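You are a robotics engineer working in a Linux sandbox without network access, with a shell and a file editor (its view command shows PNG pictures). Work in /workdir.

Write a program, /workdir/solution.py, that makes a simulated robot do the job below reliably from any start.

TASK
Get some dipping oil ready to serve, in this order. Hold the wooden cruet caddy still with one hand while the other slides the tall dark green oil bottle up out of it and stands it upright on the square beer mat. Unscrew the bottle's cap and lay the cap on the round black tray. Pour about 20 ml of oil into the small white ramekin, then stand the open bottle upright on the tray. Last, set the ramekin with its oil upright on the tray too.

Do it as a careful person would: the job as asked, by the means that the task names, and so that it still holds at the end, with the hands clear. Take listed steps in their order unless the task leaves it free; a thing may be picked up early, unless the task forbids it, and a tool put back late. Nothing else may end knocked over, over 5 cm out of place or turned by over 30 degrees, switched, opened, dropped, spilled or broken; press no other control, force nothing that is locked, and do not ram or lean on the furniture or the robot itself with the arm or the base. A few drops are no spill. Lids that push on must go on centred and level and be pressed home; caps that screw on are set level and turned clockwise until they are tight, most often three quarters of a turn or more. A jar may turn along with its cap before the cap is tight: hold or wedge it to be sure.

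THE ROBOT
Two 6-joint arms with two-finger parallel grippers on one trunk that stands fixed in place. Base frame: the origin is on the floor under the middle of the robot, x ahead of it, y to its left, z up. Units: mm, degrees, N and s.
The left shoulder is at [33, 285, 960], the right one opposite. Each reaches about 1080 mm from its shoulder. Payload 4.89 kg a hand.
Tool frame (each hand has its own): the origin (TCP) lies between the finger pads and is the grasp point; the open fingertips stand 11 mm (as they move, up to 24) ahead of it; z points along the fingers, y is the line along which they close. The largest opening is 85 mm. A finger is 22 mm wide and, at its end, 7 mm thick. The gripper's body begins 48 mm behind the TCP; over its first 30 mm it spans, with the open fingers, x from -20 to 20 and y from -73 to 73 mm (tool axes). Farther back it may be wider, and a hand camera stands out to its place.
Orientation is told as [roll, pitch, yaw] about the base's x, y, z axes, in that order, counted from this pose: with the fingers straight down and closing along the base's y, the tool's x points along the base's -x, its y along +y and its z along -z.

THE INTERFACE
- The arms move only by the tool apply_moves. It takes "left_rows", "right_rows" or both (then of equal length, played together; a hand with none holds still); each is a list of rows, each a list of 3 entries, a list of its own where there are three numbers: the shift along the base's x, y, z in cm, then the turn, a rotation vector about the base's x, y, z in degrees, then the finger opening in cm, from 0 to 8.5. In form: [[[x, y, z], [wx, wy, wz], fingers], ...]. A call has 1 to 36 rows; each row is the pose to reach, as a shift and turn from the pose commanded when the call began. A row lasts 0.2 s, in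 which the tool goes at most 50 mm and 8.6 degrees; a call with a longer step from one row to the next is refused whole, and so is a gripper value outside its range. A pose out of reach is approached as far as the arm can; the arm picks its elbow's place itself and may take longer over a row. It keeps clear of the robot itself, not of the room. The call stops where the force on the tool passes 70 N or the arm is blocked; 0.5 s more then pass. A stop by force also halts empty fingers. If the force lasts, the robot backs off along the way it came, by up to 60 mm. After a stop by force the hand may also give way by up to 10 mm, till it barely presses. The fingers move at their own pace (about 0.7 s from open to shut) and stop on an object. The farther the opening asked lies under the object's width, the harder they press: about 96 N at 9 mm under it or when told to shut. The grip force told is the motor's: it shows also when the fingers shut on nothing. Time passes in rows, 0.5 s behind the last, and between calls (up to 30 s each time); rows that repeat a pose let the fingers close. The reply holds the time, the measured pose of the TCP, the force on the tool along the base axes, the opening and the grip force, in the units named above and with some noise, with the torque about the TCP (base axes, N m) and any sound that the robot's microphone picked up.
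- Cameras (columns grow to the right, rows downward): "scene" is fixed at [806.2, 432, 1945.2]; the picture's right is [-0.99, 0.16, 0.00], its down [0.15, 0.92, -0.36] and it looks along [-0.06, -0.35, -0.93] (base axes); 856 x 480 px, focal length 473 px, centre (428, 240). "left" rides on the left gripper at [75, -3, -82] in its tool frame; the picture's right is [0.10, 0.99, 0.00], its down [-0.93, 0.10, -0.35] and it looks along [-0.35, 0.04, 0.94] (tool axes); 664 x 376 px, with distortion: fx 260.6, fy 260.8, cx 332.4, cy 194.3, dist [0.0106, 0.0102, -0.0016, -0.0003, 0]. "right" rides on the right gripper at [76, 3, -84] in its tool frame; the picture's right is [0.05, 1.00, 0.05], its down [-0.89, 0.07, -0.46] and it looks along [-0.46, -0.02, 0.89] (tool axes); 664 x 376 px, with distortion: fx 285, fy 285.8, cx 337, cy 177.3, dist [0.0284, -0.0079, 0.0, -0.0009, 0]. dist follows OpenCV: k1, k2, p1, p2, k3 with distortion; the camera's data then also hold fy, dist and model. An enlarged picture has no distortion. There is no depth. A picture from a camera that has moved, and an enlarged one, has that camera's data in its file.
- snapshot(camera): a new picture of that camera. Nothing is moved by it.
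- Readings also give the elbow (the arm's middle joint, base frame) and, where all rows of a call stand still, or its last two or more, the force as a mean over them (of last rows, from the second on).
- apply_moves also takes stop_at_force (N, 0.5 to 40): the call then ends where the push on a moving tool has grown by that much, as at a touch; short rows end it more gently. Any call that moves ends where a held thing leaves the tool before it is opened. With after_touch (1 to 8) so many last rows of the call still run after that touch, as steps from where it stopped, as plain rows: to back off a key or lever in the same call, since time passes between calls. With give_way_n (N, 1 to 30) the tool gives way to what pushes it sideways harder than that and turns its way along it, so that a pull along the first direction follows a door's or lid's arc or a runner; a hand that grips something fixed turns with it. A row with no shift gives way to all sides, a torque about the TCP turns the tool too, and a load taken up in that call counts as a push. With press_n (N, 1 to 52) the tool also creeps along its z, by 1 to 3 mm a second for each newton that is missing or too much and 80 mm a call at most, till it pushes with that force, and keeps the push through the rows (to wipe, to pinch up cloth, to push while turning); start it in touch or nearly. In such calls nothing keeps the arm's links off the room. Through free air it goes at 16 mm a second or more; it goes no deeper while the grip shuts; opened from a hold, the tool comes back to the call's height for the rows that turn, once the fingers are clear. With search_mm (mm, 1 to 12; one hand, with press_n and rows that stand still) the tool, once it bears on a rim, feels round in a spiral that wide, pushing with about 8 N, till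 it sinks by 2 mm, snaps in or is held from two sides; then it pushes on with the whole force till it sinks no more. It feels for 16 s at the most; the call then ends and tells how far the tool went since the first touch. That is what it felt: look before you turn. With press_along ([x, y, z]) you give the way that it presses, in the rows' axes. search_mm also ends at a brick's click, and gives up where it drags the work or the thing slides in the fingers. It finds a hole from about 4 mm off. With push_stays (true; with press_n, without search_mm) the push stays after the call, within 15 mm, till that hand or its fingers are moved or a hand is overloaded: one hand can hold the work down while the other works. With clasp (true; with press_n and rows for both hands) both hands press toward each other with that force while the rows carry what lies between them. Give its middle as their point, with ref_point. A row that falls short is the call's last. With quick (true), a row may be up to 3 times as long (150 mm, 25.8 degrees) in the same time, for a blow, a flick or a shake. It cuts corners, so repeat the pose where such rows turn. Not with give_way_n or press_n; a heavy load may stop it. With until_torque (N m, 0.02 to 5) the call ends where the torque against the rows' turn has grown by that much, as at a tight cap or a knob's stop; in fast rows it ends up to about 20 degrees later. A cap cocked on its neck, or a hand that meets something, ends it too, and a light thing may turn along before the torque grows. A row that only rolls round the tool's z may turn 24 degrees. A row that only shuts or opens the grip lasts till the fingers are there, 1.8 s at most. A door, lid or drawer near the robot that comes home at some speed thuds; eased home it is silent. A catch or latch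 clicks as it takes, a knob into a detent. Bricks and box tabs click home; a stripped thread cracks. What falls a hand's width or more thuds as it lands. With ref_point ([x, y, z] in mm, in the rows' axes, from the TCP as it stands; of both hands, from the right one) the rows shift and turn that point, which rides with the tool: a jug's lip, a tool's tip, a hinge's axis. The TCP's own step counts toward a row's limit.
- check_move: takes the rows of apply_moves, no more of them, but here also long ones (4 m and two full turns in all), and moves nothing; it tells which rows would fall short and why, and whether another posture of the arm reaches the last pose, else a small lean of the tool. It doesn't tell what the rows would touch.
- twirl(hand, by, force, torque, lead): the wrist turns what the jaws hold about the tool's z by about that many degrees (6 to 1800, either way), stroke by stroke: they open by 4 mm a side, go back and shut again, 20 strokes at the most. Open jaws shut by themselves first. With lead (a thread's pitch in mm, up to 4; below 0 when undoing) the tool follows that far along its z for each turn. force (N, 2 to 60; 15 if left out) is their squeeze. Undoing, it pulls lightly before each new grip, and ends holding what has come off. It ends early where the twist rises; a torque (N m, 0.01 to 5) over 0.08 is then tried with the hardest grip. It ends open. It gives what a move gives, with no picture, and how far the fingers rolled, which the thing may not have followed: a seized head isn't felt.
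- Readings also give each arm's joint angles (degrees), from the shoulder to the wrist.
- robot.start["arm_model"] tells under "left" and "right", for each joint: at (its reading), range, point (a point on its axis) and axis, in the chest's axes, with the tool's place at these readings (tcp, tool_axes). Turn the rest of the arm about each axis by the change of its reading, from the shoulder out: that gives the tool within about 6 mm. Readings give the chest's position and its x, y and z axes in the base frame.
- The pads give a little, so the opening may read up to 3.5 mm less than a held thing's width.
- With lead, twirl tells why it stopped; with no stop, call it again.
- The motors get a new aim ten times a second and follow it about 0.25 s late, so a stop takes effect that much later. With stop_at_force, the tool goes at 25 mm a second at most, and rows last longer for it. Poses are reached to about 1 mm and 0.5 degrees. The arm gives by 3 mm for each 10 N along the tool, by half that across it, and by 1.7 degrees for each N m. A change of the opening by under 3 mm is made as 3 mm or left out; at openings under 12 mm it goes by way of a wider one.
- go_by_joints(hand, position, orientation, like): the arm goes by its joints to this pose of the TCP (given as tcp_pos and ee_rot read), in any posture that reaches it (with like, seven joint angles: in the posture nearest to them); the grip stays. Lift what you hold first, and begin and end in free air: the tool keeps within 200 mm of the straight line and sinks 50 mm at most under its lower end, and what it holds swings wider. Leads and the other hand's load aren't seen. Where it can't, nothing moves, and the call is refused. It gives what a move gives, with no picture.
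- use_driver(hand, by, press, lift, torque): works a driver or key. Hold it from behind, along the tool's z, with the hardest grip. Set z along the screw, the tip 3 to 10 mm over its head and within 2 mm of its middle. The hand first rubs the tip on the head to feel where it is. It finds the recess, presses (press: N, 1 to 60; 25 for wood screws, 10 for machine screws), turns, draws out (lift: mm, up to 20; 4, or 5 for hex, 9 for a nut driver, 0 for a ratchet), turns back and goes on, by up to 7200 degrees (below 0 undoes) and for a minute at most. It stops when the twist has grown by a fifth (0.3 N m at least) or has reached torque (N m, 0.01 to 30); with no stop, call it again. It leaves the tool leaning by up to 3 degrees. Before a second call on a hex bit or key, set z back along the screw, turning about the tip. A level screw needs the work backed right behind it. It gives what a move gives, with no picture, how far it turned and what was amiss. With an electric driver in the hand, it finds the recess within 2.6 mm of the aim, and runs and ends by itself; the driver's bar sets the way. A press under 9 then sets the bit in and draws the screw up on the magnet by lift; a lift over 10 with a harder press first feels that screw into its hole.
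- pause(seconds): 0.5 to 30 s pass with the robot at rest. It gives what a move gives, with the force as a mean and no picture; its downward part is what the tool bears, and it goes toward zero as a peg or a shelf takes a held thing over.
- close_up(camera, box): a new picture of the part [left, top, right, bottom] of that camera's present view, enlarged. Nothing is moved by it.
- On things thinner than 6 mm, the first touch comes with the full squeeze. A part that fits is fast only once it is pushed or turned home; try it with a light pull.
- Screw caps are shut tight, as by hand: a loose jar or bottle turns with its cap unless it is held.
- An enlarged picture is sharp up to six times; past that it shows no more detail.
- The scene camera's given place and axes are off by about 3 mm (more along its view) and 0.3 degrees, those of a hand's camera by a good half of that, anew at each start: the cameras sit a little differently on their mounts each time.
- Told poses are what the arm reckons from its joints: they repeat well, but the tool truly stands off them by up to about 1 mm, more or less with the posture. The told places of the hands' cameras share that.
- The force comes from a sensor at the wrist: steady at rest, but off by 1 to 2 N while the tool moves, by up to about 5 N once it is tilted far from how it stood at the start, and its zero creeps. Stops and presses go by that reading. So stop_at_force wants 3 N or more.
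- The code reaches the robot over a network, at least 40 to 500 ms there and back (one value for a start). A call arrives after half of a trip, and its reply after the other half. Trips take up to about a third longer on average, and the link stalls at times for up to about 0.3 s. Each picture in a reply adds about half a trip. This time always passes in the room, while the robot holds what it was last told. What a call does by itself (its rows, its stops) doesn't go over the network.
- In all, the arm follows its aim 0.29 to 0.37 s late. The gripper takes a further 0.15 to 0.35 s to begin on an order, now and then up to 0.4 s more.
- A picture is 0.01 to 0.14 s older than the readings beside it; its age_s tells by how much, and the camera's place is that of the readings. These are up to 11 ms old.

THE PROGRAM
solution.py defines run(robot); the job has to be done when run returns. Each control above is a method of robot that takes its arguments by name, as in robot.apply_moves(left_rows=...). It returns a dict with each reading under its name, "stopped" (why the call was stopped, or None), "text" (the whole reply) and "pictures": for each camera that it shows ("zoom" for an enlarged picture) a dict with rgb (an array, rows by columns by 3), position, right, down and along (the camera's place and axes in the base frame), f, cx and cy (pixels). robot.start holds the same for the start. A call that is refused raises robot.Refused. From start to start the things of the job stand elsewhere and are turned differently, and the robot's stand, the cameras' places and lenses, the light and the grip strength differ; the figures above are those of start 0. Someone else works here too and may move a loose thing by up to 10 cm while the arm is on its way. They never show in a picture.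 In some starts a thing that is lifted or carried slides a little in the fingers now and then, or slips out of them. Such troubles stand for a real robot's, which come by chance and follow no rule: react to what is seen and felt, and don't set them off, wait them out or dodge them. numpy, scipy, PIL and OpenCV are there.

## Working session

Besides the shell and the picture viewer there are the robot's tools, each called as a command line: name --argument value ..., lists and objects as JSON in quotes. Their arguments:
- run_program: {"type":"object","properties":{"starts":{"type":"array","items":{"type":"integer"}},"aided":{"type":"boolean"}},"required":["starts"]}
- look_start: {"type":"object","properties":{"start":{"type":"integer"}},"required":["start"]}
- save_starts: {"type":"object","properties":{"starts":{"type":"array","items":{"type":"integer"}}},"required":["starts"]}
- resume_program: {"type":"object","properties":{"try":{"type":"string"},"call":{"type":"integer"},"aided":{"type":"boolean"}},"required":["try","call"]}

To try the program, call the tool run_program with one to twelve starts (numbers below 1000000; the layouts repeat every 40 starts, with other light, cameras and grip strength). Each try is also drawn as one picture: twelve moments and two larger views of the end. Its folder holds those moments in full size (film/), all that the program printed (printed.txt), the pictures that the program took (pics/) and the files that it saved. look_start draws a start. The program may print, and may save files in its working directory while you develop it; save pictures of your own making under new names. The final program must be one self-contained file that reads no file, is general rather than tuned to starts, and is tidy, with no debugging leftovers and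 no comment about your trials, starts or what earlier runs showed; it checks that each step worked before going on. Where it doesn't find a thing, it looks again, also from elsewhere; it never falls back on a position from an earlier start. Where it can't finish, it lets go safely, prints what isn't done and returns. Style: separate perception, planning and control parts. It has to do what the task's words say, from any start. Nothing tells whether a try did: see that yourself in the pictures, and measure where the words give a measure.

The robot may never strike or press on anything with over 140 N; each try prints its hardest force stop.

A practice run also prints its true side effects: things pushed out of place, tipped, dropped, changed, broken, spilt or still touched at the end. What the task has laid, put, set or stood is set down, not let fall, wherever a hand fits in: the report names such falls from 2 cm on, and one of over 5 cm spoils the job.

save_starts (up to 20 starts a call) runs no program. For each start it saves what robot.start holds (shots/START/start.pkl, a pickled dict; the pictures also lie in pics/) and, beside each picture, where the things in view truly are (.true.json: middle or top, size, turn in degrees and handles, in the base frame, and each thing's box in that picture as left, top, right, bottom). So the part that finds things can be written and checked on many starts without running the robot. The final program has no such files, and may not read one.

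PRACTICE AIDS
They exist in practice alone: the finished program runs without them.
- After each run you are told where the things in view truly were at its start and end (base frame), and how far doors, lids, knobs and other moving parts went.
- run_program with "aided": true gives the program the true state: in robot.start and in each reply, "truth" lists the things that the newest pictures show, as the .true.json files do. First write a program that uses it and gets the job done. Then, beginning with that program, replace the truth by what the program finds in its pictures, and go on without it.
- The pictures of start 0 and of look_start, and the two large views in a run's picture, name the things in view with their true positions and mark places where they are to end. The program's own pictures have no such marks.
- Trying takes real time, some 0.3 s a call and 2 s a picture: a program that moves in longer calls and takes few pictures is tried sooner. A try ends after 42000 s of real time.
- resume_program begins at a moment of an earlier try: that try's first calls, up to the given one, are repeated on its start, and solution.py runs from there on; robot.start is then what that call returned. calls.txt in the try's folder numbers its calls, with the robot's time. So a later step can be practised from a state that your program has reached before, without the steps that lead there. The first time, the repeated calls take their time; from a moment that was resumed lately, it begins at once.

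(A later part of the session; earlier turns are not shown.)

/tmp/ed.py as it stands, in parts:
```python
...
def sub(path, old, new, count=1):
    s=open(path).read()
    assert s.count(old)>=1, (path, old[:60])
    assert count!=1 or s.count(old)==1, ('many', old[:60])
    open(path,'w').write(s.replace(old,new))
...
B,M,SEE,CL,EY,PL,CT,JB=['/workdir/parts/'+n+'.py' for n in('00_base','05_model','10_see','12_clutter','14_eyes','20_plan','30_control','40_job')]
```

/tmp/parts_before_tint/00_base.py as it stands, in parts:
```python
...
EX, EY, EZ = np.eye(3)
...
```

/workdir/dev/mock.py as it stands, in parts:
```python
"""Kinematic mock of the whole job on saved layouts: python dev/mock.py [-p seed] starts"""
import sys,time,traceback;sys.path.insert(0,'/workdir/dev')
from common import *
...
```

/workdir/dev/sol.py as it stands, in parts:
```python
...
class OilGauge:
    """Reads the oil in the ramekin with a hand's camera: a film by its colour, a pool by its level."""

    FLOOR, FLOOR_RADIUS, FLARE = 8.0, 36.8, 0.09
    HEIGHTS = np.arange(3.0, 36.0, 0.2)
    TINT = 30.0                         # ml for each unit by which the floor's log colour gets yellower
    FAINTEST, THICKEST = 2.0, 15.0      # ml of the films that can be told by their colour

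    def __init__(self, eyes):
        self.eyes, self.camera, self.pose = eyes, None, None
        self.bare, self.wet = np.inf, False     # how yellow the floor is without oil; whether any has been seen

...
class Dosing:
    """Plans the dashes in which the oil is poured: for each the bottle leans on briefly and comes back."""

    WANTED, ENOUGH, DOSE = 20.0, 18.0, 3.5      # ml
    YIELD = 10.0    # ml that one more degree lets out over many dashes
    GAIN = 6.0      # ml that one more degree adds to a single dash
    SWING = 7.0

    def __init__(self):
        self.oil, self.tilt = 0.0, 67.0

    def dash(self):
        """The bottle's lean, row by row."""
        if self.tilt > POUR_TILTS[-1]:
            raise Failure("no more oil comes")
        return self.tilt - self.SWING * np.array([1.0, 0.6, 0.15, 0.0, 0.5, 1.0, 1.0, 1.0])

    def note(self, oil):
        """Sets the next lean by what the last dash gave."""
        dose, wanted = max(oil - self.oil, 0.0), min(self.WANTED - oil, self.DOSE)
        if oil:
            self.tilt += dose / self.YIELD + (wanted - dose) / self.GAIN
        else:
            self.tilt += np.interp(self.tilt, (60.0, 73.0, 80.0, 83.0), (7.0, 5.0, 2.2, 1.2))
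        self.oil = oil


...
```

run_program --starts '[201,202,203,206,210,212]' --aided true

```text
start 201: the program ran to its end; ended at 440 s after 310 calls; force stops 0; side effects: oil ramekin tipped; spilled 22 ml or g; oil ramekin is still touched; something was spilt; picture: runs/036_start201/film.png
truly, at the start (base frame, mm): cruet caddy middle [1033.0, -6.0, 945.0], turned 76.0 degrees; tall oil bottle middle [1022.0, -34.0, 917.0], turned 64.0 degrees; beer mat middle [889.0, -210.0, 753.0], turned -170.0 degrees; round tray middle [807.0, 302.0, 765.0], turned 107.0 degrees; ramekin middle [726.0, -242.0, 775.0], turned 74.0 degrees
truly, at the end (base frame, mm): cruet caddy middle [1033.0, -6.0, 945.0], turned 76.0 degrees; tall oil bottle middle [803.0, 182.0, 913.0], turned 14.0 degrees; beer mat middle [889.0, -210.0, 753.0], turned -170.0 degrees; round tray middle [807.0, 302.0, 765.0], turned 107.0 degrees; ramekin middle [737.0, 324.0, 1221.0], turned -103.0 degrees
truly, parts that move: menu left panel turns from 172 (shut) to 0 (open) degrees: 41 at the start, 41 to 41 on the way, 41 at the end; menu right panel turns from 172 (shut) to 0 (open) degrees: 43 at the start, 43 to 43 on the way, 43 at the end
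#295 Done, with about 23 ml of oil in the ramekin.
#295 END cap [762. 249. 768.] tilt 0 bottle [803. 182. 913.] tilt 0 ramekin [890. 254. 780.] tilt 0 tray [807. 302. 765.] tilt 0 gauge 22.8
#308 ramekin tilt 125.81980424620556

start 202: the program ran to its end; ended at 559 s after 328 calls; force stops 0; side effects: oil ramekin tipped; spilled 18 ml or g; oil ramekin is still touched; something was spilt; picture: runs/036_start202/film.png
truly, at the start (base frame, mm): cruet caddy middle [943.0, 56.0, 928.0], turned 110.0 degrees; tall oil bottle middle [949.0, 12.0, 900.0], turned -59.0 degrees; beer mat middle [954.0, -306.0, 737.0], turned 167.0 degrees; round tray middle [808.0, 413.0, 748.0], turned -85.0 degrees; ramekin middle [698.0, -228.0, 759.0], turned -99.0 degrees
truly, at the end (base frame, mm): cruet caddy middle [943.0, 56.0, 928.0], turned 110.0 degrees; tall oil bottle middle [723.0, 363.0, 896.0], turned -59.0 degrees; beer mat middle [954.0, -306.0, 737.0], turned 167.0 degrees; round tray middle [808.0, 413.0, 748.0], turned -85.0 degrees; ramekin middle [713.0, 486.0, 1219.0], turned 58.0 degrees
truly, parts that move: menu left panel turns from 172 (shut) to 0 (open) degrees: 41 at the start, 41 to 41 on the way, 41 at the end; menu right panel turns from 172 (shut) to 0 (open) degrees: 43 at the start, 43 to 43 on the way, 43 at the end
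#165 slid [-3.5 -5.5 -0.5  0. ] 19
#313 Done, with about 19 ml of oil in the ramekin.
#313 END cap [769. 304. 751.] tilt 0 bottle [723. 363. 896.] tilt 0 ramekin [844. 424. 763.] tilt 0 tray [808. 413. 748.] tilt 0 gauge 18.6
#326 ramekin tilt 125.70404648824483

start 203: the program ran to its end; ended at 515 s after 317 calls; force stops 0; side effects: oil ramekin tipped; spilled 17 ml or g; oil ramekin is still touched; something was spilt; picture: runs/036_start203/film.png
truly, at the start (base frame, mm): cruet caddy middle [949.0, 20.0, 937.0], turned -85.0 degrees; tall oil bottle middle [955.0, 62.0, 908.0], turned 170.0 degrees; beer mat middle [913.0, -195.0, 745.0], turned 9.0 degrees; round tray middle [745.0, 470.0, 756.0], turned -162.0 degrees; ramekin middle [754.0, 35.0, 767.0], turned 90.0 degrees
truly, at the end (base frame, mm): cruet caddy middle [949.0, 20.0, 937.0], turned -85.0 degrees; tall oil bottle middle [656.0, 418.0, 905.0], turned -137.0 degrees; beer mat middle [913.0, -195.0, 745.0], turned 9.0 degrees; round tray middle [745.0, 470.0, 756.0], turned -162.0 degrees; ramekin middle [735.0, 525.0, 1230.0], turned -100.0 degrees
truly, parts that move: menu left panel turns from 172 (shut) to 0 (open) degrees: 41 at the start, 41 to 41 on the way, 41 at the end; menu right panel turns from 172 (shut) to 0 (open) degrees: 43 at the start, 43 to 43 on the way, 43 at the end
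#301 Done, with about 19 ml of oil in the ramekin.
#301 END cap [706. 362. 759.] tilt 0 bottle [656. 418. 905.] tilt 0 ramekin [781. 484. 771.] tilt 0 tray [745. 470. 756.] tilt 0 gauge 18.9
#315 ramekin tilt 125.60252323170702

start 206: the program ran to its end; ended at 495 s after 340 calls; force stops 0; side effects: oil ramekin tipped; spilled 21 ml or g; oil ramekin is still touched; something was spilt; picture: runs/036_start206/film.png
truly, at the start (base frame, mm): cruet caddy middle [818.0, -5.0, 928.0], turned -113.0 degrees; tall oil bottle middle [840.0, 28.0, 900.0], turned 161.0 degrees; beer mat middle [1018.0, -222.0, 737.0], turned -52.0 degrees; round tray middle [861.0, 348.0, 747.0], turned -86.0 degrees; ramekin middle [802.0, -227.0, 759.0], turned -97.0 degrees; lid middle [840.0, 28.0, 1049.0], turned 161.0 degrees
truly, at the end (base frame, mm): cruet caddy middle [818.0, -5.0, 928.0], turned -113.0 degrees; tall oil bottle middle [760.0, 290.0, 896.0], turned 115.0 degrees; beer mat middle [1018.0, -222.0, 737.0], turned -52.0 degrees; round tray middle [861.0, 348.0, 747.0], turned -86.0 degrees; ramekin middle [720.0, 405.0, 1223.0], turned 54.0 degrees
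truly, parts that move: menu left panel turns from 172 (shut) to 0 (open) degrees: 41 at the start, 41 to 41 on the way, 41 at the end; menu right panel turns from 172 (shut) to 0 (open) degrees: 43 at the start, 43 to 43 on the way, 43 at the end
#325 Done, with about 21 ml of oil in the ramekin.
#325 END cap [815. 226. 751.] tilt 0 bottle [760. 290. 896.] tilt 0 ramekin [901. 331. 763.] tilt 0 tray [861. 348. 747.] tilt 0 gauge 20.5
#338 ramekin tilt 133.4900431488404

start 210: the program ran to its end; ended at 481 s after 326 calls; force stops 0; side effects: oil ramekin tipped; spilled 19 ml or g; oil ramekin is still touched; something was spilt; picture: runs/036_start210/film.png
truly, at the start (base frame, mm): cruet caddy middle [983.0, 6.0, 933.0], turned 91.0 degrees; tall oil bottle middle [986.0, -39.0, 904.0], turned -92.0 degrees; beer mat middle [1027.0, -164.0, 741.0], turned -68.0 degrees; round tray middle [828.0, 255.0, 751.0], turned 74.0 degrees; ramekin middle [653.0, -339.0, 763.0], turned -87.0 degrees
truly, at the end (base frame, mm): cruet caddy middle [983.0, 7.0, 933.0], turned 90.0 degrees; tall oil bottle middle [830.0, 163.0, 900.0], turned -97.0 degrees; beer mat middle [1027.0, -164.0, 741.0], turned -68.0 degrees; round tray middle [828.0, 255.0, 751.0], turned 74.0 degrees; ramekin middle [718.0, 244.0, 1256.0], turned -92.0 degrees
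truly, parts that move: menu left panel turns from 172 (shut) to 0 (open) degrees: 41 at the start, 41 to 41 on the way, 41 at the end; menu right panel turns from 172 (shut) to 0 (open) degrees: 43 at the start, 43 to 43 on the way, 43 at the end
#114 Trying to pour the oil: the right hand finds no clear way
#312 Done, with about 19 ml of oil in the ramekin.
#312 END cap [760. 176. 755.] tilt 0 bottle [830. 163. 900.] tilt 0 ramekin [804. 283. 767.] tilt 0 tray [828. 255. 751.] tilt 0 gauge 19.5
#324 ramekin tilt 124.87661325880477

start 212: the program ran to its end; ended at 629 s after 344 calls; force stops 0; side effects: oil ramekin tipped; spilled 20 ml or g; oil ramekin is still touched; something was spilt; picture: runs/036_start212/film.png
truly, at the start (base frame, mm): cruet caddy middle [926.0, 7.0, 930.0], turned 174.0 degrees; tall oil bottle middle [965.0, 6.0, 902.0], turned 119.0 degrees; beer mat middle [972.0, -183.0, 738.0], turned -107.0 degrees; round tray middle [770.0, 345.0, 750.0], turned 90.0 degrees; ramekin middle [690.0, -255.0, 761.0], turned -60.0 degrees
truly, at the end (base frame, mm): cruet caddy middle [927.0, 7.0, 930.0], turned 174.0 degrees; tall oil bottle middle [668.0, 291.0, 898.0], turned 135.0 degrees; beer mat middle [972.0, -183.0, 738.0], turned -107.0 degrees; round tray middle [770.0, 345.0, 750.0], turned 90.0 degrees; ramekin middle [731.0, 391.0, 1230.0], turned -70.0 degrees
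truly, parts that move: menu left panel turns from 172 (shut) to 0 (open) degrees: 41 at the start, 41 to 41 on the way, 41 at the end; menu right panel turns from 172 (shut) to 0 (open) degrees: 43 at the start, 43 to 43 on the way, 43 at the end
#40 slid [-2.4 -3.   4.   0. ] 21
#81 slid [  0.3 -26.7  -0.6  -0. ] 45
#81 Trying to unscrew the cap: the bottle has slid so far that it has to be gripped anew
#250 slid [-2.2 -7.5 -1.5  0. ] 29
#328 Done, with about 21 ml of oil in the ramekin.
#328 END cap [724. 225. 753.] tilt 0 bottle [668. 291. 898.] tilt 0 ramekin [810. 362. 765.] tilt 0 tray [770. 345. 750.] tilt 0 gauge 21.0
#342 ramekin tilt 128.47563464607344
```

```bash
cd /workdir; for r in runs/036_start*; do echo $r $(grep pouring $r/log.txt | sed 's/.*hand/hand/') leant $(grep -c "leant on" $r/log.txt) n $(grep -c '^  dash' $r/log.txt); grep -E '^  dash' $r/log.txt | grep -v -- '-> 0.0' | sed 's/  dash //;s/ x1 -> /:/' | tr '\n' ' '; echo; done; grep -B8 -A8 'no clear way' runs/036_start210/log.txt | cut -c1-170
```

```text
runs/036_start201 hand='right', yaw=110, pitch=15, side=1) leant 0 n 17
93.69:7.0 93.81:12.5 94.03:16.3 94.36:22.8 
runs/036_start202 hand='right', yaw=10, pitch=26, side=-1) leant 0 n 17
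94.43:6.9 94.55:14.1 94.65:18.6 
runs/036_start203 hand='right', yaw=130, pitch=26, side=1) leant 0 n 17
93.69:3.1 94.07:9.7 94.21:15.0 94.44:18.9 
runs/036_start206 hand='right', yaw=0, pitch=26, side=-1) leant 0 n 17
93.69:4.5 93.98:14.4 93.90:16.4 94.35:20.5 
runs/036_start210 hand='right', yaw=-40, pitch=26, side=-1) leant 0 n 17
93.69:3.0 94.08:9.1 94.25:16.1 94.37:19.5 
runs/036_start212 hand='right', yaw=90, pitch=26, side=1) leant 0 n 18
93.69:4.1 94.00:6.4 94.44:11.9 94.65:16.5 94.92:21.0 
105 171.6 l release 4 [759.7 176.5 821.7] F [0.2 0.1 0. ] M [-0.01, 0.04, 0.01] w 54.0   
  see cap l#106:1.00/1.00 r#107:1.00/1.00 2 [760.2 175.8 745.5] err [ 0.2 -0.2  1.5] sd [1.6 1.6 1.7]
  see tray s#108:1.00/0.79 r#109:0.69/0.58 2 [829.4 257.7 743.1] err [1.4 2.7 3.6] sd [2.6 3.2 2.6]
== pour the oil
  slide r r#110 [ 0.9  0.  -0.5  0. ] 0.00 
111 177.2 l travel 16 [ 500.5  320.2 1221.7] F [1.1 2.7 1. ] M [-0.28, 0.22, -0.17] w 54.0   
112 178.7 l set_fingers 2 [ 500.5  319.9 1221.8] F [0.9 2.4 1. ] M [-0.26, 0.19, -0.15] w 85.1   
  see ramekin s#113:1.00/1.00 l#114:0.92/0.41 2 [ 656.3 -337.4  742.1] err [3.3 1.6 2.1] sd [2.3 2.6 1.9]
!! Trying to pour the oil: the right hand finds no clear way
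  slide r l#115 r#116 [ 0.7 -0.9 -0.1  0. ] 0.00 
  see ramekin s#117:1.00/1.00 l#118:0.96/0.41 2 [ 656.  -337.9  742.2] err [3.  1.1 2.2] sd [2.3 2.7 2.4]
119 187.4 r carry 4 [662.1  31.6 932.6] F [-1.1 -0.6 -7.1] M [0.07, -0.32, 0.1] w 52.4   bottle off [0.4 1.5 3.8] tilt 0.3/1
  slide r l#120 r#121 [ 0.1 -0.1 -0.  -0. ] 0.00 
122 190.8 r carry 6 [649.5 -50.3 931.4] F [-2.1 -0.9 -6.3] M [0.04, -0.31, 0.16] w 52.4   bottle off [0.8 2.  3.5] tilt 7.1/7
  slide r l#123 r#124 [-0.3  1.1 -0.5  0. ] 0.00 
125 194.2 r carry 6 [ 636.3 -132.5  930.1] F [-2.2 -0.7 -6.6] M [0.07, -0.4, 0.17] w 52.4   bottle off [0.6 0.9 3.4] tilt 13.7/14
  slide r l#126 r#127 [-0.2  0.5  0.   0. ] 0.00 
```

```bash
cd /workdir && cat > /tmp/e.py <<'E'
import sys;sys.path.insert(0,'/workdir/dev')
from ed import *
sub(PL,'YIELD = 10.0 ','YIELD = 20.0 ')
sub(PL,'GAIN = 6.0 ','GAIN = 7.0 ')
sub(EY,'FLOOR, FLOOR_RADIUS, FLARE = 8.0,','FLOOR, FLOOR_RADIUS, FLARE = 8.1,')
E
python /tmp/e.py; cat parts/00_base.py parts/05_model.py
```

```text
"""Get dipping oil ready to serve with a two-armed robot.

The file has five parts: geometry, perception (outlines of the things fitted to
the pictures), planning (kinematics, clearances, grasps and paths), control
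(the calls to the robot) and the job itself.  Lengths are in mm, angles in
degrees, and poses are 4 x 4 matrices in the base frame.
"""
from copy import copy
from dataclasses import dataclass, replace
from functools import cached_property
from itertools import chain, product

import cv2
import numpy as np
from scipy.linalg import block_diag
from scipy.spatial import ConvexHull, cKDTree
from scipy.spatial.distance import cdist
from scipy.spatial.transform import Rotation

HANDS = ("left", "right")
OTHER = {"left": "right", "right": "left"}
EX, EY, EZ = np.eye(3)

# Nominal shapes.  A thing's frame has its origin in the middle of its foot.
BOTTLE_PROFILE = np.array([(0, 27), (160, 27), (222, 11), (313, 11)], float)   # height, radius
BOTTLE_HEIGHT, COLLAR_RADIUS = 313.0, 14.5
CAP_RADIUS, CAP_HEIGHT, CAP_TOP = 14.0, 22.0, 316.0
CADDY_HALF = np.array([80.0, 83.0])
CADDY_WALL, CADDY_FLOOR, CADDY_BOARD = 82.0, 8.0, 7.0
ROD_RADIUS = 4.5
HANDLE_HALF = np.array([(79, 82), (81, 270), (77, 285), (51, 341), (41, 358),
                        (28, 371), (14, 378), (0, 380.5)])                     # y, z
RAMEKIN_RADIUS, RAMEKIN_HEIGHT, RAMEKIN_BEAD = 45.3, 46.0, 2.5
MAT_HALF, MAT_THICKNESS = 50.0, 1.7
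TRAY_RADIUS, TRAY_RIM, TRAY_FLOOR = 175.0, 24.0, 5.0
MENU_PANEL, MENU_HEIGHT, MENU_FOLD = 105.0, 297.0, 42.0     # it stands on the table in a zigzag
CLUTTER_HEIGHT = 165.0          # of the other things that stand about, at the most
USUAL_TABLE_HEIGHT = 745.0      # where the search begins; the cameras tell the true one


class Failure(Exception):
    """A step could not be done."""


# =============================================================================
# Geometry
# =============================================================================

def norm(v):
    return np.linalg.norm(v, axis=-1)


def unit(v):
    v = np.asarray(v, float)
    return v / np.maximum(norm(v), 1e-9)[..., None]


def wrap(angle):
    return (angle + 180.0) % 360.0 - 180.0


def heading(angle):
    """Level unit vector(s) at an azimuth."""
    a = np.radians(angle)
    return np.stack([np.cos(a), np.sin(a), np.zeros_like(a)], -1)


def azimuth(v):
    return np.degrees(np.arctan2(v[..., 1], v[..., 0]))


def angle_between(a, b):
    return np.degrees(np.arccos(np.clip(np.sum(unit(a) * unit(b), -1), -1, 1)))


def frame(position=(0, 0, 0), axes=np.eye(3)):
    position, axes = np.asarray(position, float), np.asarray(axes, float)
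    pose = np.zeros(np.broadcast_shapes(position.shape[:-1], axes.shape[:-2]) + (4, 4))
    pose[..., :3, :3], pose[..., :3, 3], pose[..., 3, 3] = axes, position, 1.0
    return pose


def turn(axis, angle):
    """Pose(s) that turn about an axis through the origin."""
    vector = np.asarray(axis, float) * np.asarray(angle, float)[..., None]
    axes = Rotation.from_rotvec(vector.reshape(-1, 3), degrees=True).as_matrix()
    return frame(axes=axes.reshape(vector.shape + (3,)))


def slide(axis, distance):
    """Pose(s) that shift along an axis."""
    return frame(np.asarray(axis, float) * np.asarray(distance, float)[..., None])


def upright(position, yaw=0.0):
    return frame(position) @ turn(EZ, yaw)


def origin(pose):
    return pose[..., :3, 3]


def yaw_of(pose):
    return azimuth(pose[..., :3, 0])


def inverse(pose):
    return np.linalg.inv(pose)


def rotate(pose, vectors):
    return vectors @ np.swapaxes(pose[..., :3, :3], -1, -2)


def transform(pose, points):
    """Points (M, 3) as pose(s) (..., 4, 4) place them: (..., M, 3)."""
    return rotate(pose, points) + origin(pose)[..., None, :]


def turn_between(a, b):
    """Rotation vector, in base axes, that takes pose a to pose(s) b."""
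    return Rotation.from_matrix(b[..., :3, :3] @ a[:3, :3].T).as_rotvec(degrees=True)


def blend(a, b, shares):
    """Poses at these shares of the straight way from a to b."""
    return frame(origin(a) + shares[:, None] * (origin(b) - origin(a)), (turn(turn_between(a, b), shares) @ a)[:, :3, :3])


def line(poses, step=10.0, step_angle=3.0):
    """Poses along straight legs through the given ones, both ends included."""
    path = [poses[0][None]]
    for a, b in zip(poses[:-1], poses[1:]):
        count = np.ceil(max(norm(origin(b) - origin(a)) / step, norm(turn_between(a, b)) / step_angle, 1e-6))
        path.append(blend(a, b, np.arange(1, count + 1) / count))
    return np.concatenate(path)


def resample(corners, step):
    """Evenly spaced points of a polyline, and its directions there."""
    corners = np.asarray(corners, float)
    legs = np.diff(corners, axis=0)
    run = np.r_[0, np.cumsum(norm(legs))]
    count = max(1, round(run[-1] / step))
    at = (np.arange(count) + 0.5) * run[-1] / count
    points = np.stack([np.interp(at, run, column) for column in corners.T], -1)
    return points, unit(legs)[np.searchsorted(run, at) - 1]


def ring(radius, height, count):
    """Points of a level circle, anticlockwise, and its directions there."""
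    angles = (np.arange(count) + 0.5) * 360.0 / count
    return radius * heading(angles) + height * EZ, heading(angles + 90.0)


def rectangle(half_x, half_y, height):
    return [(sx * half_x, sy * half_y, height)
            for sx, sy in ((1, -1), (1, 1), (-1, 1), (-1, -1), (1, -1))]


def grid(*ranges):
    return np.stack(np.meshgrid(*ranges, indexing="ij"), -1).reshape(-1, len(ranges)).astype(float)


def spread(half, step):
    """Multiples of step that cover -half .. half."""
    count = int(np.ceil(half / step - 0.5))
    return step * np.arange(-count, count + 1)


def menu_corners():
    side = MENU_PANEL * np.array([EX / 2, EX / 2 + heading(-MENU_FOLD)])
    return np.vstack([-side[::-1], side])


def handle_curve():
    side = np.vstack([HANDLE_HALF, HANDLE_HALF[-2::-1] * (-1, 1)])
    return np.c_[np.zeros(len(side)), side]


# =============================================================================
# Models of the robot and the things, as balls (x, y, z, radius)
# =============================================================================

GRAIN = 4.5
NO_BALLS = np.zeros((0, 4))
FINGERS_DOWN = np.diag([-1.0, 1.0, -1.0, 1.0])


def balls_at(points, radius):
    points = np.asarray(points, float)
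    return np.concatenate([points, np.broadcast_to(radius, points.shape[:-1])[..., None]], -1)


def placed(pose, balls):
    return balls_at(transform(pose, balls[:, :3]), balls[:, 3])


def bottle_solid():
    heights = np.r_[27.0:220.0:14.0, 226.0:290.0:9.0]
    return np.vstack([balls_at(heights[:, None] * EZ, np.interp(heights, *BOTTLE_PROFILE.T)),
                      balls_at([294.0 * EZ, 304.0 * EZ], 15.5), balls_at(ring(22.5, GRAIN, 10)[0], GRAIN)])


def caddy_solid():
    walls = [resample(rectangle(*(CADDY_HALF - 4.0), height), 7.0)[0]
             for height in np.arange(CADDY_WALL - 4.0, 0.0, -9.0)]
    return np.vstack([balls_at(np.vstack(walls + [resample(handle_curve(), 4.0)[0]]), GRAIN),
                      balls_at(grid([40], [-42, 42], [50, 76]), 22.0)])


SOLIDS = {"bottle": bottle_solid(), "caddy": caddy_solid(), "mat": NO_BALLS,
          "menu": balls_at(np.vstack([resample(menu_corners() + height * EZ, 7.0)[0]
                                      for height in np.arange(MENU_HEIGHT, 0.0, -10.0)]), GRAIN),
          "cap": balls_at([CAP_HEIGHT / 2 * EZ], 16.0),
          "tray": balls_at(ring(TRAY_RADIUS - GRAIN, TRAY_RIM - GRAIN, 150)[0], GRAIN),
          "ramekin": balls_at(np.vstack([ring(40.5, height, 26)[0] for height in (5, 24, 41.5)]), GRAIN)}
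FOOTPRINTS = {"bottle": ring(27.0, 0, 12)[0], "cap": ring(CAP_RADIUS, 0, 8)[0],
              "ramekin": ring(RAMEKIN_RADIUS, 0, 16)[0], "tray": ring(TRAY_RADIUS, 0, 36)[0],
              "mat": np.array(rectangle(MAT_HALF, MAT_HALF, 0)), "caddy": np.array(rectangle(*CADDY_HALF, 0))}


def gripper_balls(opening):
    """The gripper with its camera, in the tool frame."""
    half, tip = opening / 2, 26.0 - 13.0 * (opening / 85.0) ** 2.7
    side = np.vstack([balls_at(grid([-6.5, 6.5], [half + 3.5], tip - np.array([4, 13, 23, 33])), GRAIN),
                      balls_at([(0, half + 10, tip - 44), (0, half + 16, tip - 60)], [12.0, 14.0]),
                      balls_at([(0, 16 + 0.5 * half, -50), (0, 44 + 0.22 * half, -72), (0, 18, -74)], 20.0),
                      balls_at([(82, 12, -98), (-42, 6, -100)], 23.0)])
    return np.vstack([side, side * (1, -1, 1, 1), balls_at([(55, 0, -125)], 24.0),
                      balls_at(grid([0], [0], [-112, -145, -180, -215, -255]), [38, 40, 40, 42, 52])])


def tool_axes(yaw, pitch, roll=0.0):
    """The tool pointing along an azimuth and down by pitch; unrolled, its camera is underneath."""
    return turn(EZ, yaw) @ turn(EY, np.asarray(pitch) - 90.0) @ FINGERS_DOWN @ turn(EZ, roll)


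def tool_pose(reply, hand):
    axes = Rotation.from_euler("xyz", reply[hand + "_ee_rot"], degrees=True).as_matrix()
    return frame(reply[hand + "_tcp_pos"], axes) @ FINGERS_DOWN


class Arm:
    """Inverse kinematics of an arm in the posture it starts in: elbow up, wrist unflipped."""

    def __init__(self, hand, start):
        model = start["arm_model"][hand]
        base, _, _, elbow, wrist, bend, centre = np.array(model["point"], float)
        across = np.array(model["axis"][1])
        self.sign = np.sign(model["axis"][0][2])
        self.base = base + start["chest position"]
        self.offset = abs((bend - base) @ across)
        self.upper, self.fore = (norm(np.cross(link, across)) for link in (elbow - base, wrist - elbow))
        self.link = abs((centre - bend) @ model["axis"][5])
        self.tool = (model["tcp"] - bend) @ np.array(model["tool_axes"][2])
        self.limits = np.delete(np.array(model["range"], float), 2, 0) + (4.0, -4.0)
        self.limits[2, 0], self.limits[4] = 10.0, (12.0, 146.0)     # not stretched, not folded against itself
        self.mount = inverse(tool_pose(start, hand)) @ View(hand, start["pictures"][hand]).pose

    def posture(self, poses):
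        """Joint angles (..., 6) for tool poses, and the balls of the links (..., M, 4)."""
        x, z = poses[..., :3, 0], poses[..., :3, 2]
        centre = origin(poses) - self.tool * z - self.base
        out = np.sqrt(np.maximum(norm(centre[..., :2]) ** 2 - self.offset ** 2, 1.0))
        swing = azimuth(centre) - self.sign * np.degrees(np.arctan2(self.offset, out))
        ahead, inward = heading(swing), self.sign * heading(swing + 90.0)
        dip = np.arctan2(-np.sum(z * ahead, -1), -z[..., 2])
        link = np.cos(dip)[..., None] * ahead - np.sin(dip)[..., None] * EZ
        out, up = out - self.link * np.cos(dip), centre[..., 2] + self.link * np.sin(dip)
        bend = np.arccos(np.clip((out ** 2 + up ** 2 - self.upper ** 2 - self.fore ** 2)
                                 / (2 * self.upper * self.fore), -1, 1))
        lean = np.arctan2(out, up) - np.arctan2(self.fore * np.sin(bend), self.upper + self.fore * np.cos(bend))
        roll = np.arctan2(self.sign * np.sum(np.cross(x, link) * z, -1), -np.sum(x * link, -1))
        angles = np.stack([self.sign * swing, np.degrees(lean), np.degrees(bend),
                           wrap(np.degrees(lean + bend - dip) - 100.0) + 100.0,
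                           angle_between(z, inward), np.degrees(roll)], -1)

        elbow = self.upper * (np.sin(lean)[..., None] * ahead + np.cos(lean)[..., None] * EZ)
        wrist = out[..., None] * ahead + up[..., None] * EZ
        parts = [(elbow, 62.0), (wrist, 62.0), (wrist + 65.0 * inward, 44.0),
                 (wrist + self.offset * inward - 12.0 * link, 52.0), (wrist + self.offset * inward + 45.0 * link, 44.0)]
        parts += [(elbow + share * (wrist - elbow), 51.0) for share in np.arange(1, 8) / 8]
        parts += [(share * elbow + 150.0 * inward, 70.0) for share in (0.25, 0.5, 0.75, 1.0)]
        points, radii = zip(*parts)
        return angles, balls_at(self.base + np.stack(points, -2), radii)

    def leeway(self, angles):
        """Degrees to the nearest joint limit; below zero the pose is out of reach."""
        return np.minimum(angles - self.limits[:, 0], self.limits[:, 1] - angles).min(-1)


class World:
    """What is known of the room and the robot."""

    def __init__(self, start):
        self.arms = {hand: Arm(hand, start) for hand in HANDS}
        self.tools, self.openings = {}, {}
        self.poses = {}             # thing -> pose
        self.held = {}              # hand -> (thing, tool pose in the thing's frame)
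        self.dropped = set()        # things that have to be found and taken up again
        self.capped = True
        self.cap_tumbled = False    # it may then lie on its side, along its x
        self.table_z = None
        self.table = None           # points known to lie on the table
        self.middle = None          # of the things, as they stood at first
        self.sides = None           # least and greatest y at which there is surely no wall
        self.clutter = NO_BALLS
        self.dead_ends = []         # (hand, position) to which no way was found in this step
        self.update(start)

    def update(self, reply):
        for hand in HANDS:
            self.tools[hand], self.openings[hand] = tool_pose(reply, hand), max(reply[hand + "_grip_width"], 0.0)
        for hand, (name, grip) in self.held.items():
            if name != "caddy":
                self.poses[name] = self.tools[hand] @ inverse(grip)

    def outline_work(self, more=NO_BALLS):
        """Takes the room and the table, whose long sides are about square to the robot, from what stands there."""
        corners = np.vstack([self.footprint(name) for name in self.poses])[:, :2]
        self.middle = np.mean([self.position(name) for name in self.poses], 0)
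        low, high = corners[:, 1].min(), corners[:, 1].max()
        self.sides = min(self.middle[1] - 610.0, low - 150.0), max(self.middle[1] + 610.0, high + 150.0)
        ends = min(self.middle[1] - 380.0, low), max(self.middle[1] + 380.0, high)
        corners = np.vstack([corners, more[:, :2]])
        edges = zip(corners[corners[:, 0].argsort()[[0, -1]]], (0.14, -0.14))
        self.table = np.vstack([corners, *((x + slant * abs(end - y), end) for (x, y), slant in edges for end in ends)])

    def back_corner(self, points, menu):
        """Those of the points that lie outside the work on the menu's side, from the menu to the tray's end."""
        toward = (menu[0], self.position("tray")[1]) - self.middle[:2]
        outside = outside_hull(np.vstack([self.footprint(name) for name in self.poses]), points) > 30.0
        return points[outside & np.all((points[:, :2] - (self.middle[0], menu[1])) * toward > 0, -1)]

    def note_obstacle(self, hand, way):
        """Marks the room just ahead of an arm that was blocked on a way as taken."""
        at = norm(origin(way - self.tools[hand])).argmin()
        now, before, after = self.arms[hand].posture(np.array([self.tools[hand], *way.take([at - 1, at + 1], 0, mode="clip")]))[1]
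        marks = now[:, :3] + unit((after - before)[:, :3]) * (now[:, 3:] + GRAIN)
        self.clutter = np.vstack([self.clutter, balls_at(marks[marks[:, 0] > 300.0], GRAIN)])

    def parts(self, name):
        return ("bottle", "cap") if self.capped and name in ("bottle", "cap") else (name,)

    def riders(self, name):
        """The things that stand on or in a thing."""
        return [other for other in ("bottle", "cap", "ramekin")
                if name in ("caddy", "tray") and other in self.poses and not self.holder(other)
                and outside_hull(self.footprint(name), self.position(other)) < 0]

    def set_pose(self, name, pose):
        if norm(transform(pose, FOOTPRINTS[name]) - self.footprint(name)).max() > 10.0:
            for rider in self.riders(name):
                self.poses[rider] = frame(origin(pose @ inverse(self.poses[name]) @ self.poses[rider]))
        self.poses[name] = pose
        if self.holder(name):
            self.attach(self.holder(name), name)

    def attach(self, hand, name):
        self.held[hand] = name, inverse(self.poses[name]) @ self.tools[hand]

    def let_go(self, hand):
        """Takes what a hand held to stand upright straight under where it was."""
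        if hand in self.held:
            name, grip = self.held.pop(hand)
            pose = self.tools[hand] @ inverse(grip)
            height = self.table_z if name == "caddy" else self.ground(origin(pose))
            self.set_pose(name, upright((*origin(pose)[:2], height), yaw_of(pose)))

    def ground(self, position):
        floors = {"caddy": CADDY_FLOOR, "tray": TRAY_FLOOR, "mat": MAT_THICKNESS}
        return self.table_z + sum(floor for name, floor in floors.items() if outside_hull(self.footprint(name), position) < 0)

    def imagine(self, name, pose):
        """The world as it would be with a thing set down and both hands free."""
        later = copy(self)
        later.poses, later.held = dict(self.poses), {}
        later.set_pose(name, pose)
        return later

    def holder(self, name):
        return next((hand for hand, (held, _) in self.held.items() if held == name), None)

    def position(self, name):
        return origin(self.poses[name])

    def footprint(self, name):
        return transform(self.poses[name], FOOTPRINTS[name])

    def bottle_in_caddy(self):
        x, y, z = origin(inverse(self.poses["caddy"]) @ self.poses["bottle"])
        return max(abs(x), abs(y)) < CADDY_HALF[0] and z < CADDY_WALL

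    def gear(self, hand):
        """The gripper and its load, in the tool frame."""
        balls = gripper_balls(self.openings[hand])
        if hand in self.held:
            name, grip = self.held[hand]
            balls = np.vstack([balls, placed(inverse(grip), SOLIDS[name])])
        return balls

    def arm_balls(self, hand):
        tool = self.tools[hand]
        return np.vstack([self.arms[hand].posture(tool)[1], placed(tool, gripper_balls(self.openings[hand]))])

    def thing_balls(self, without=()):
        return np.vstack([NO_BALLS] + [placed(pose, SOLIDS[name])
                                       for name, pose in self.poses.items() if name not in without])
```

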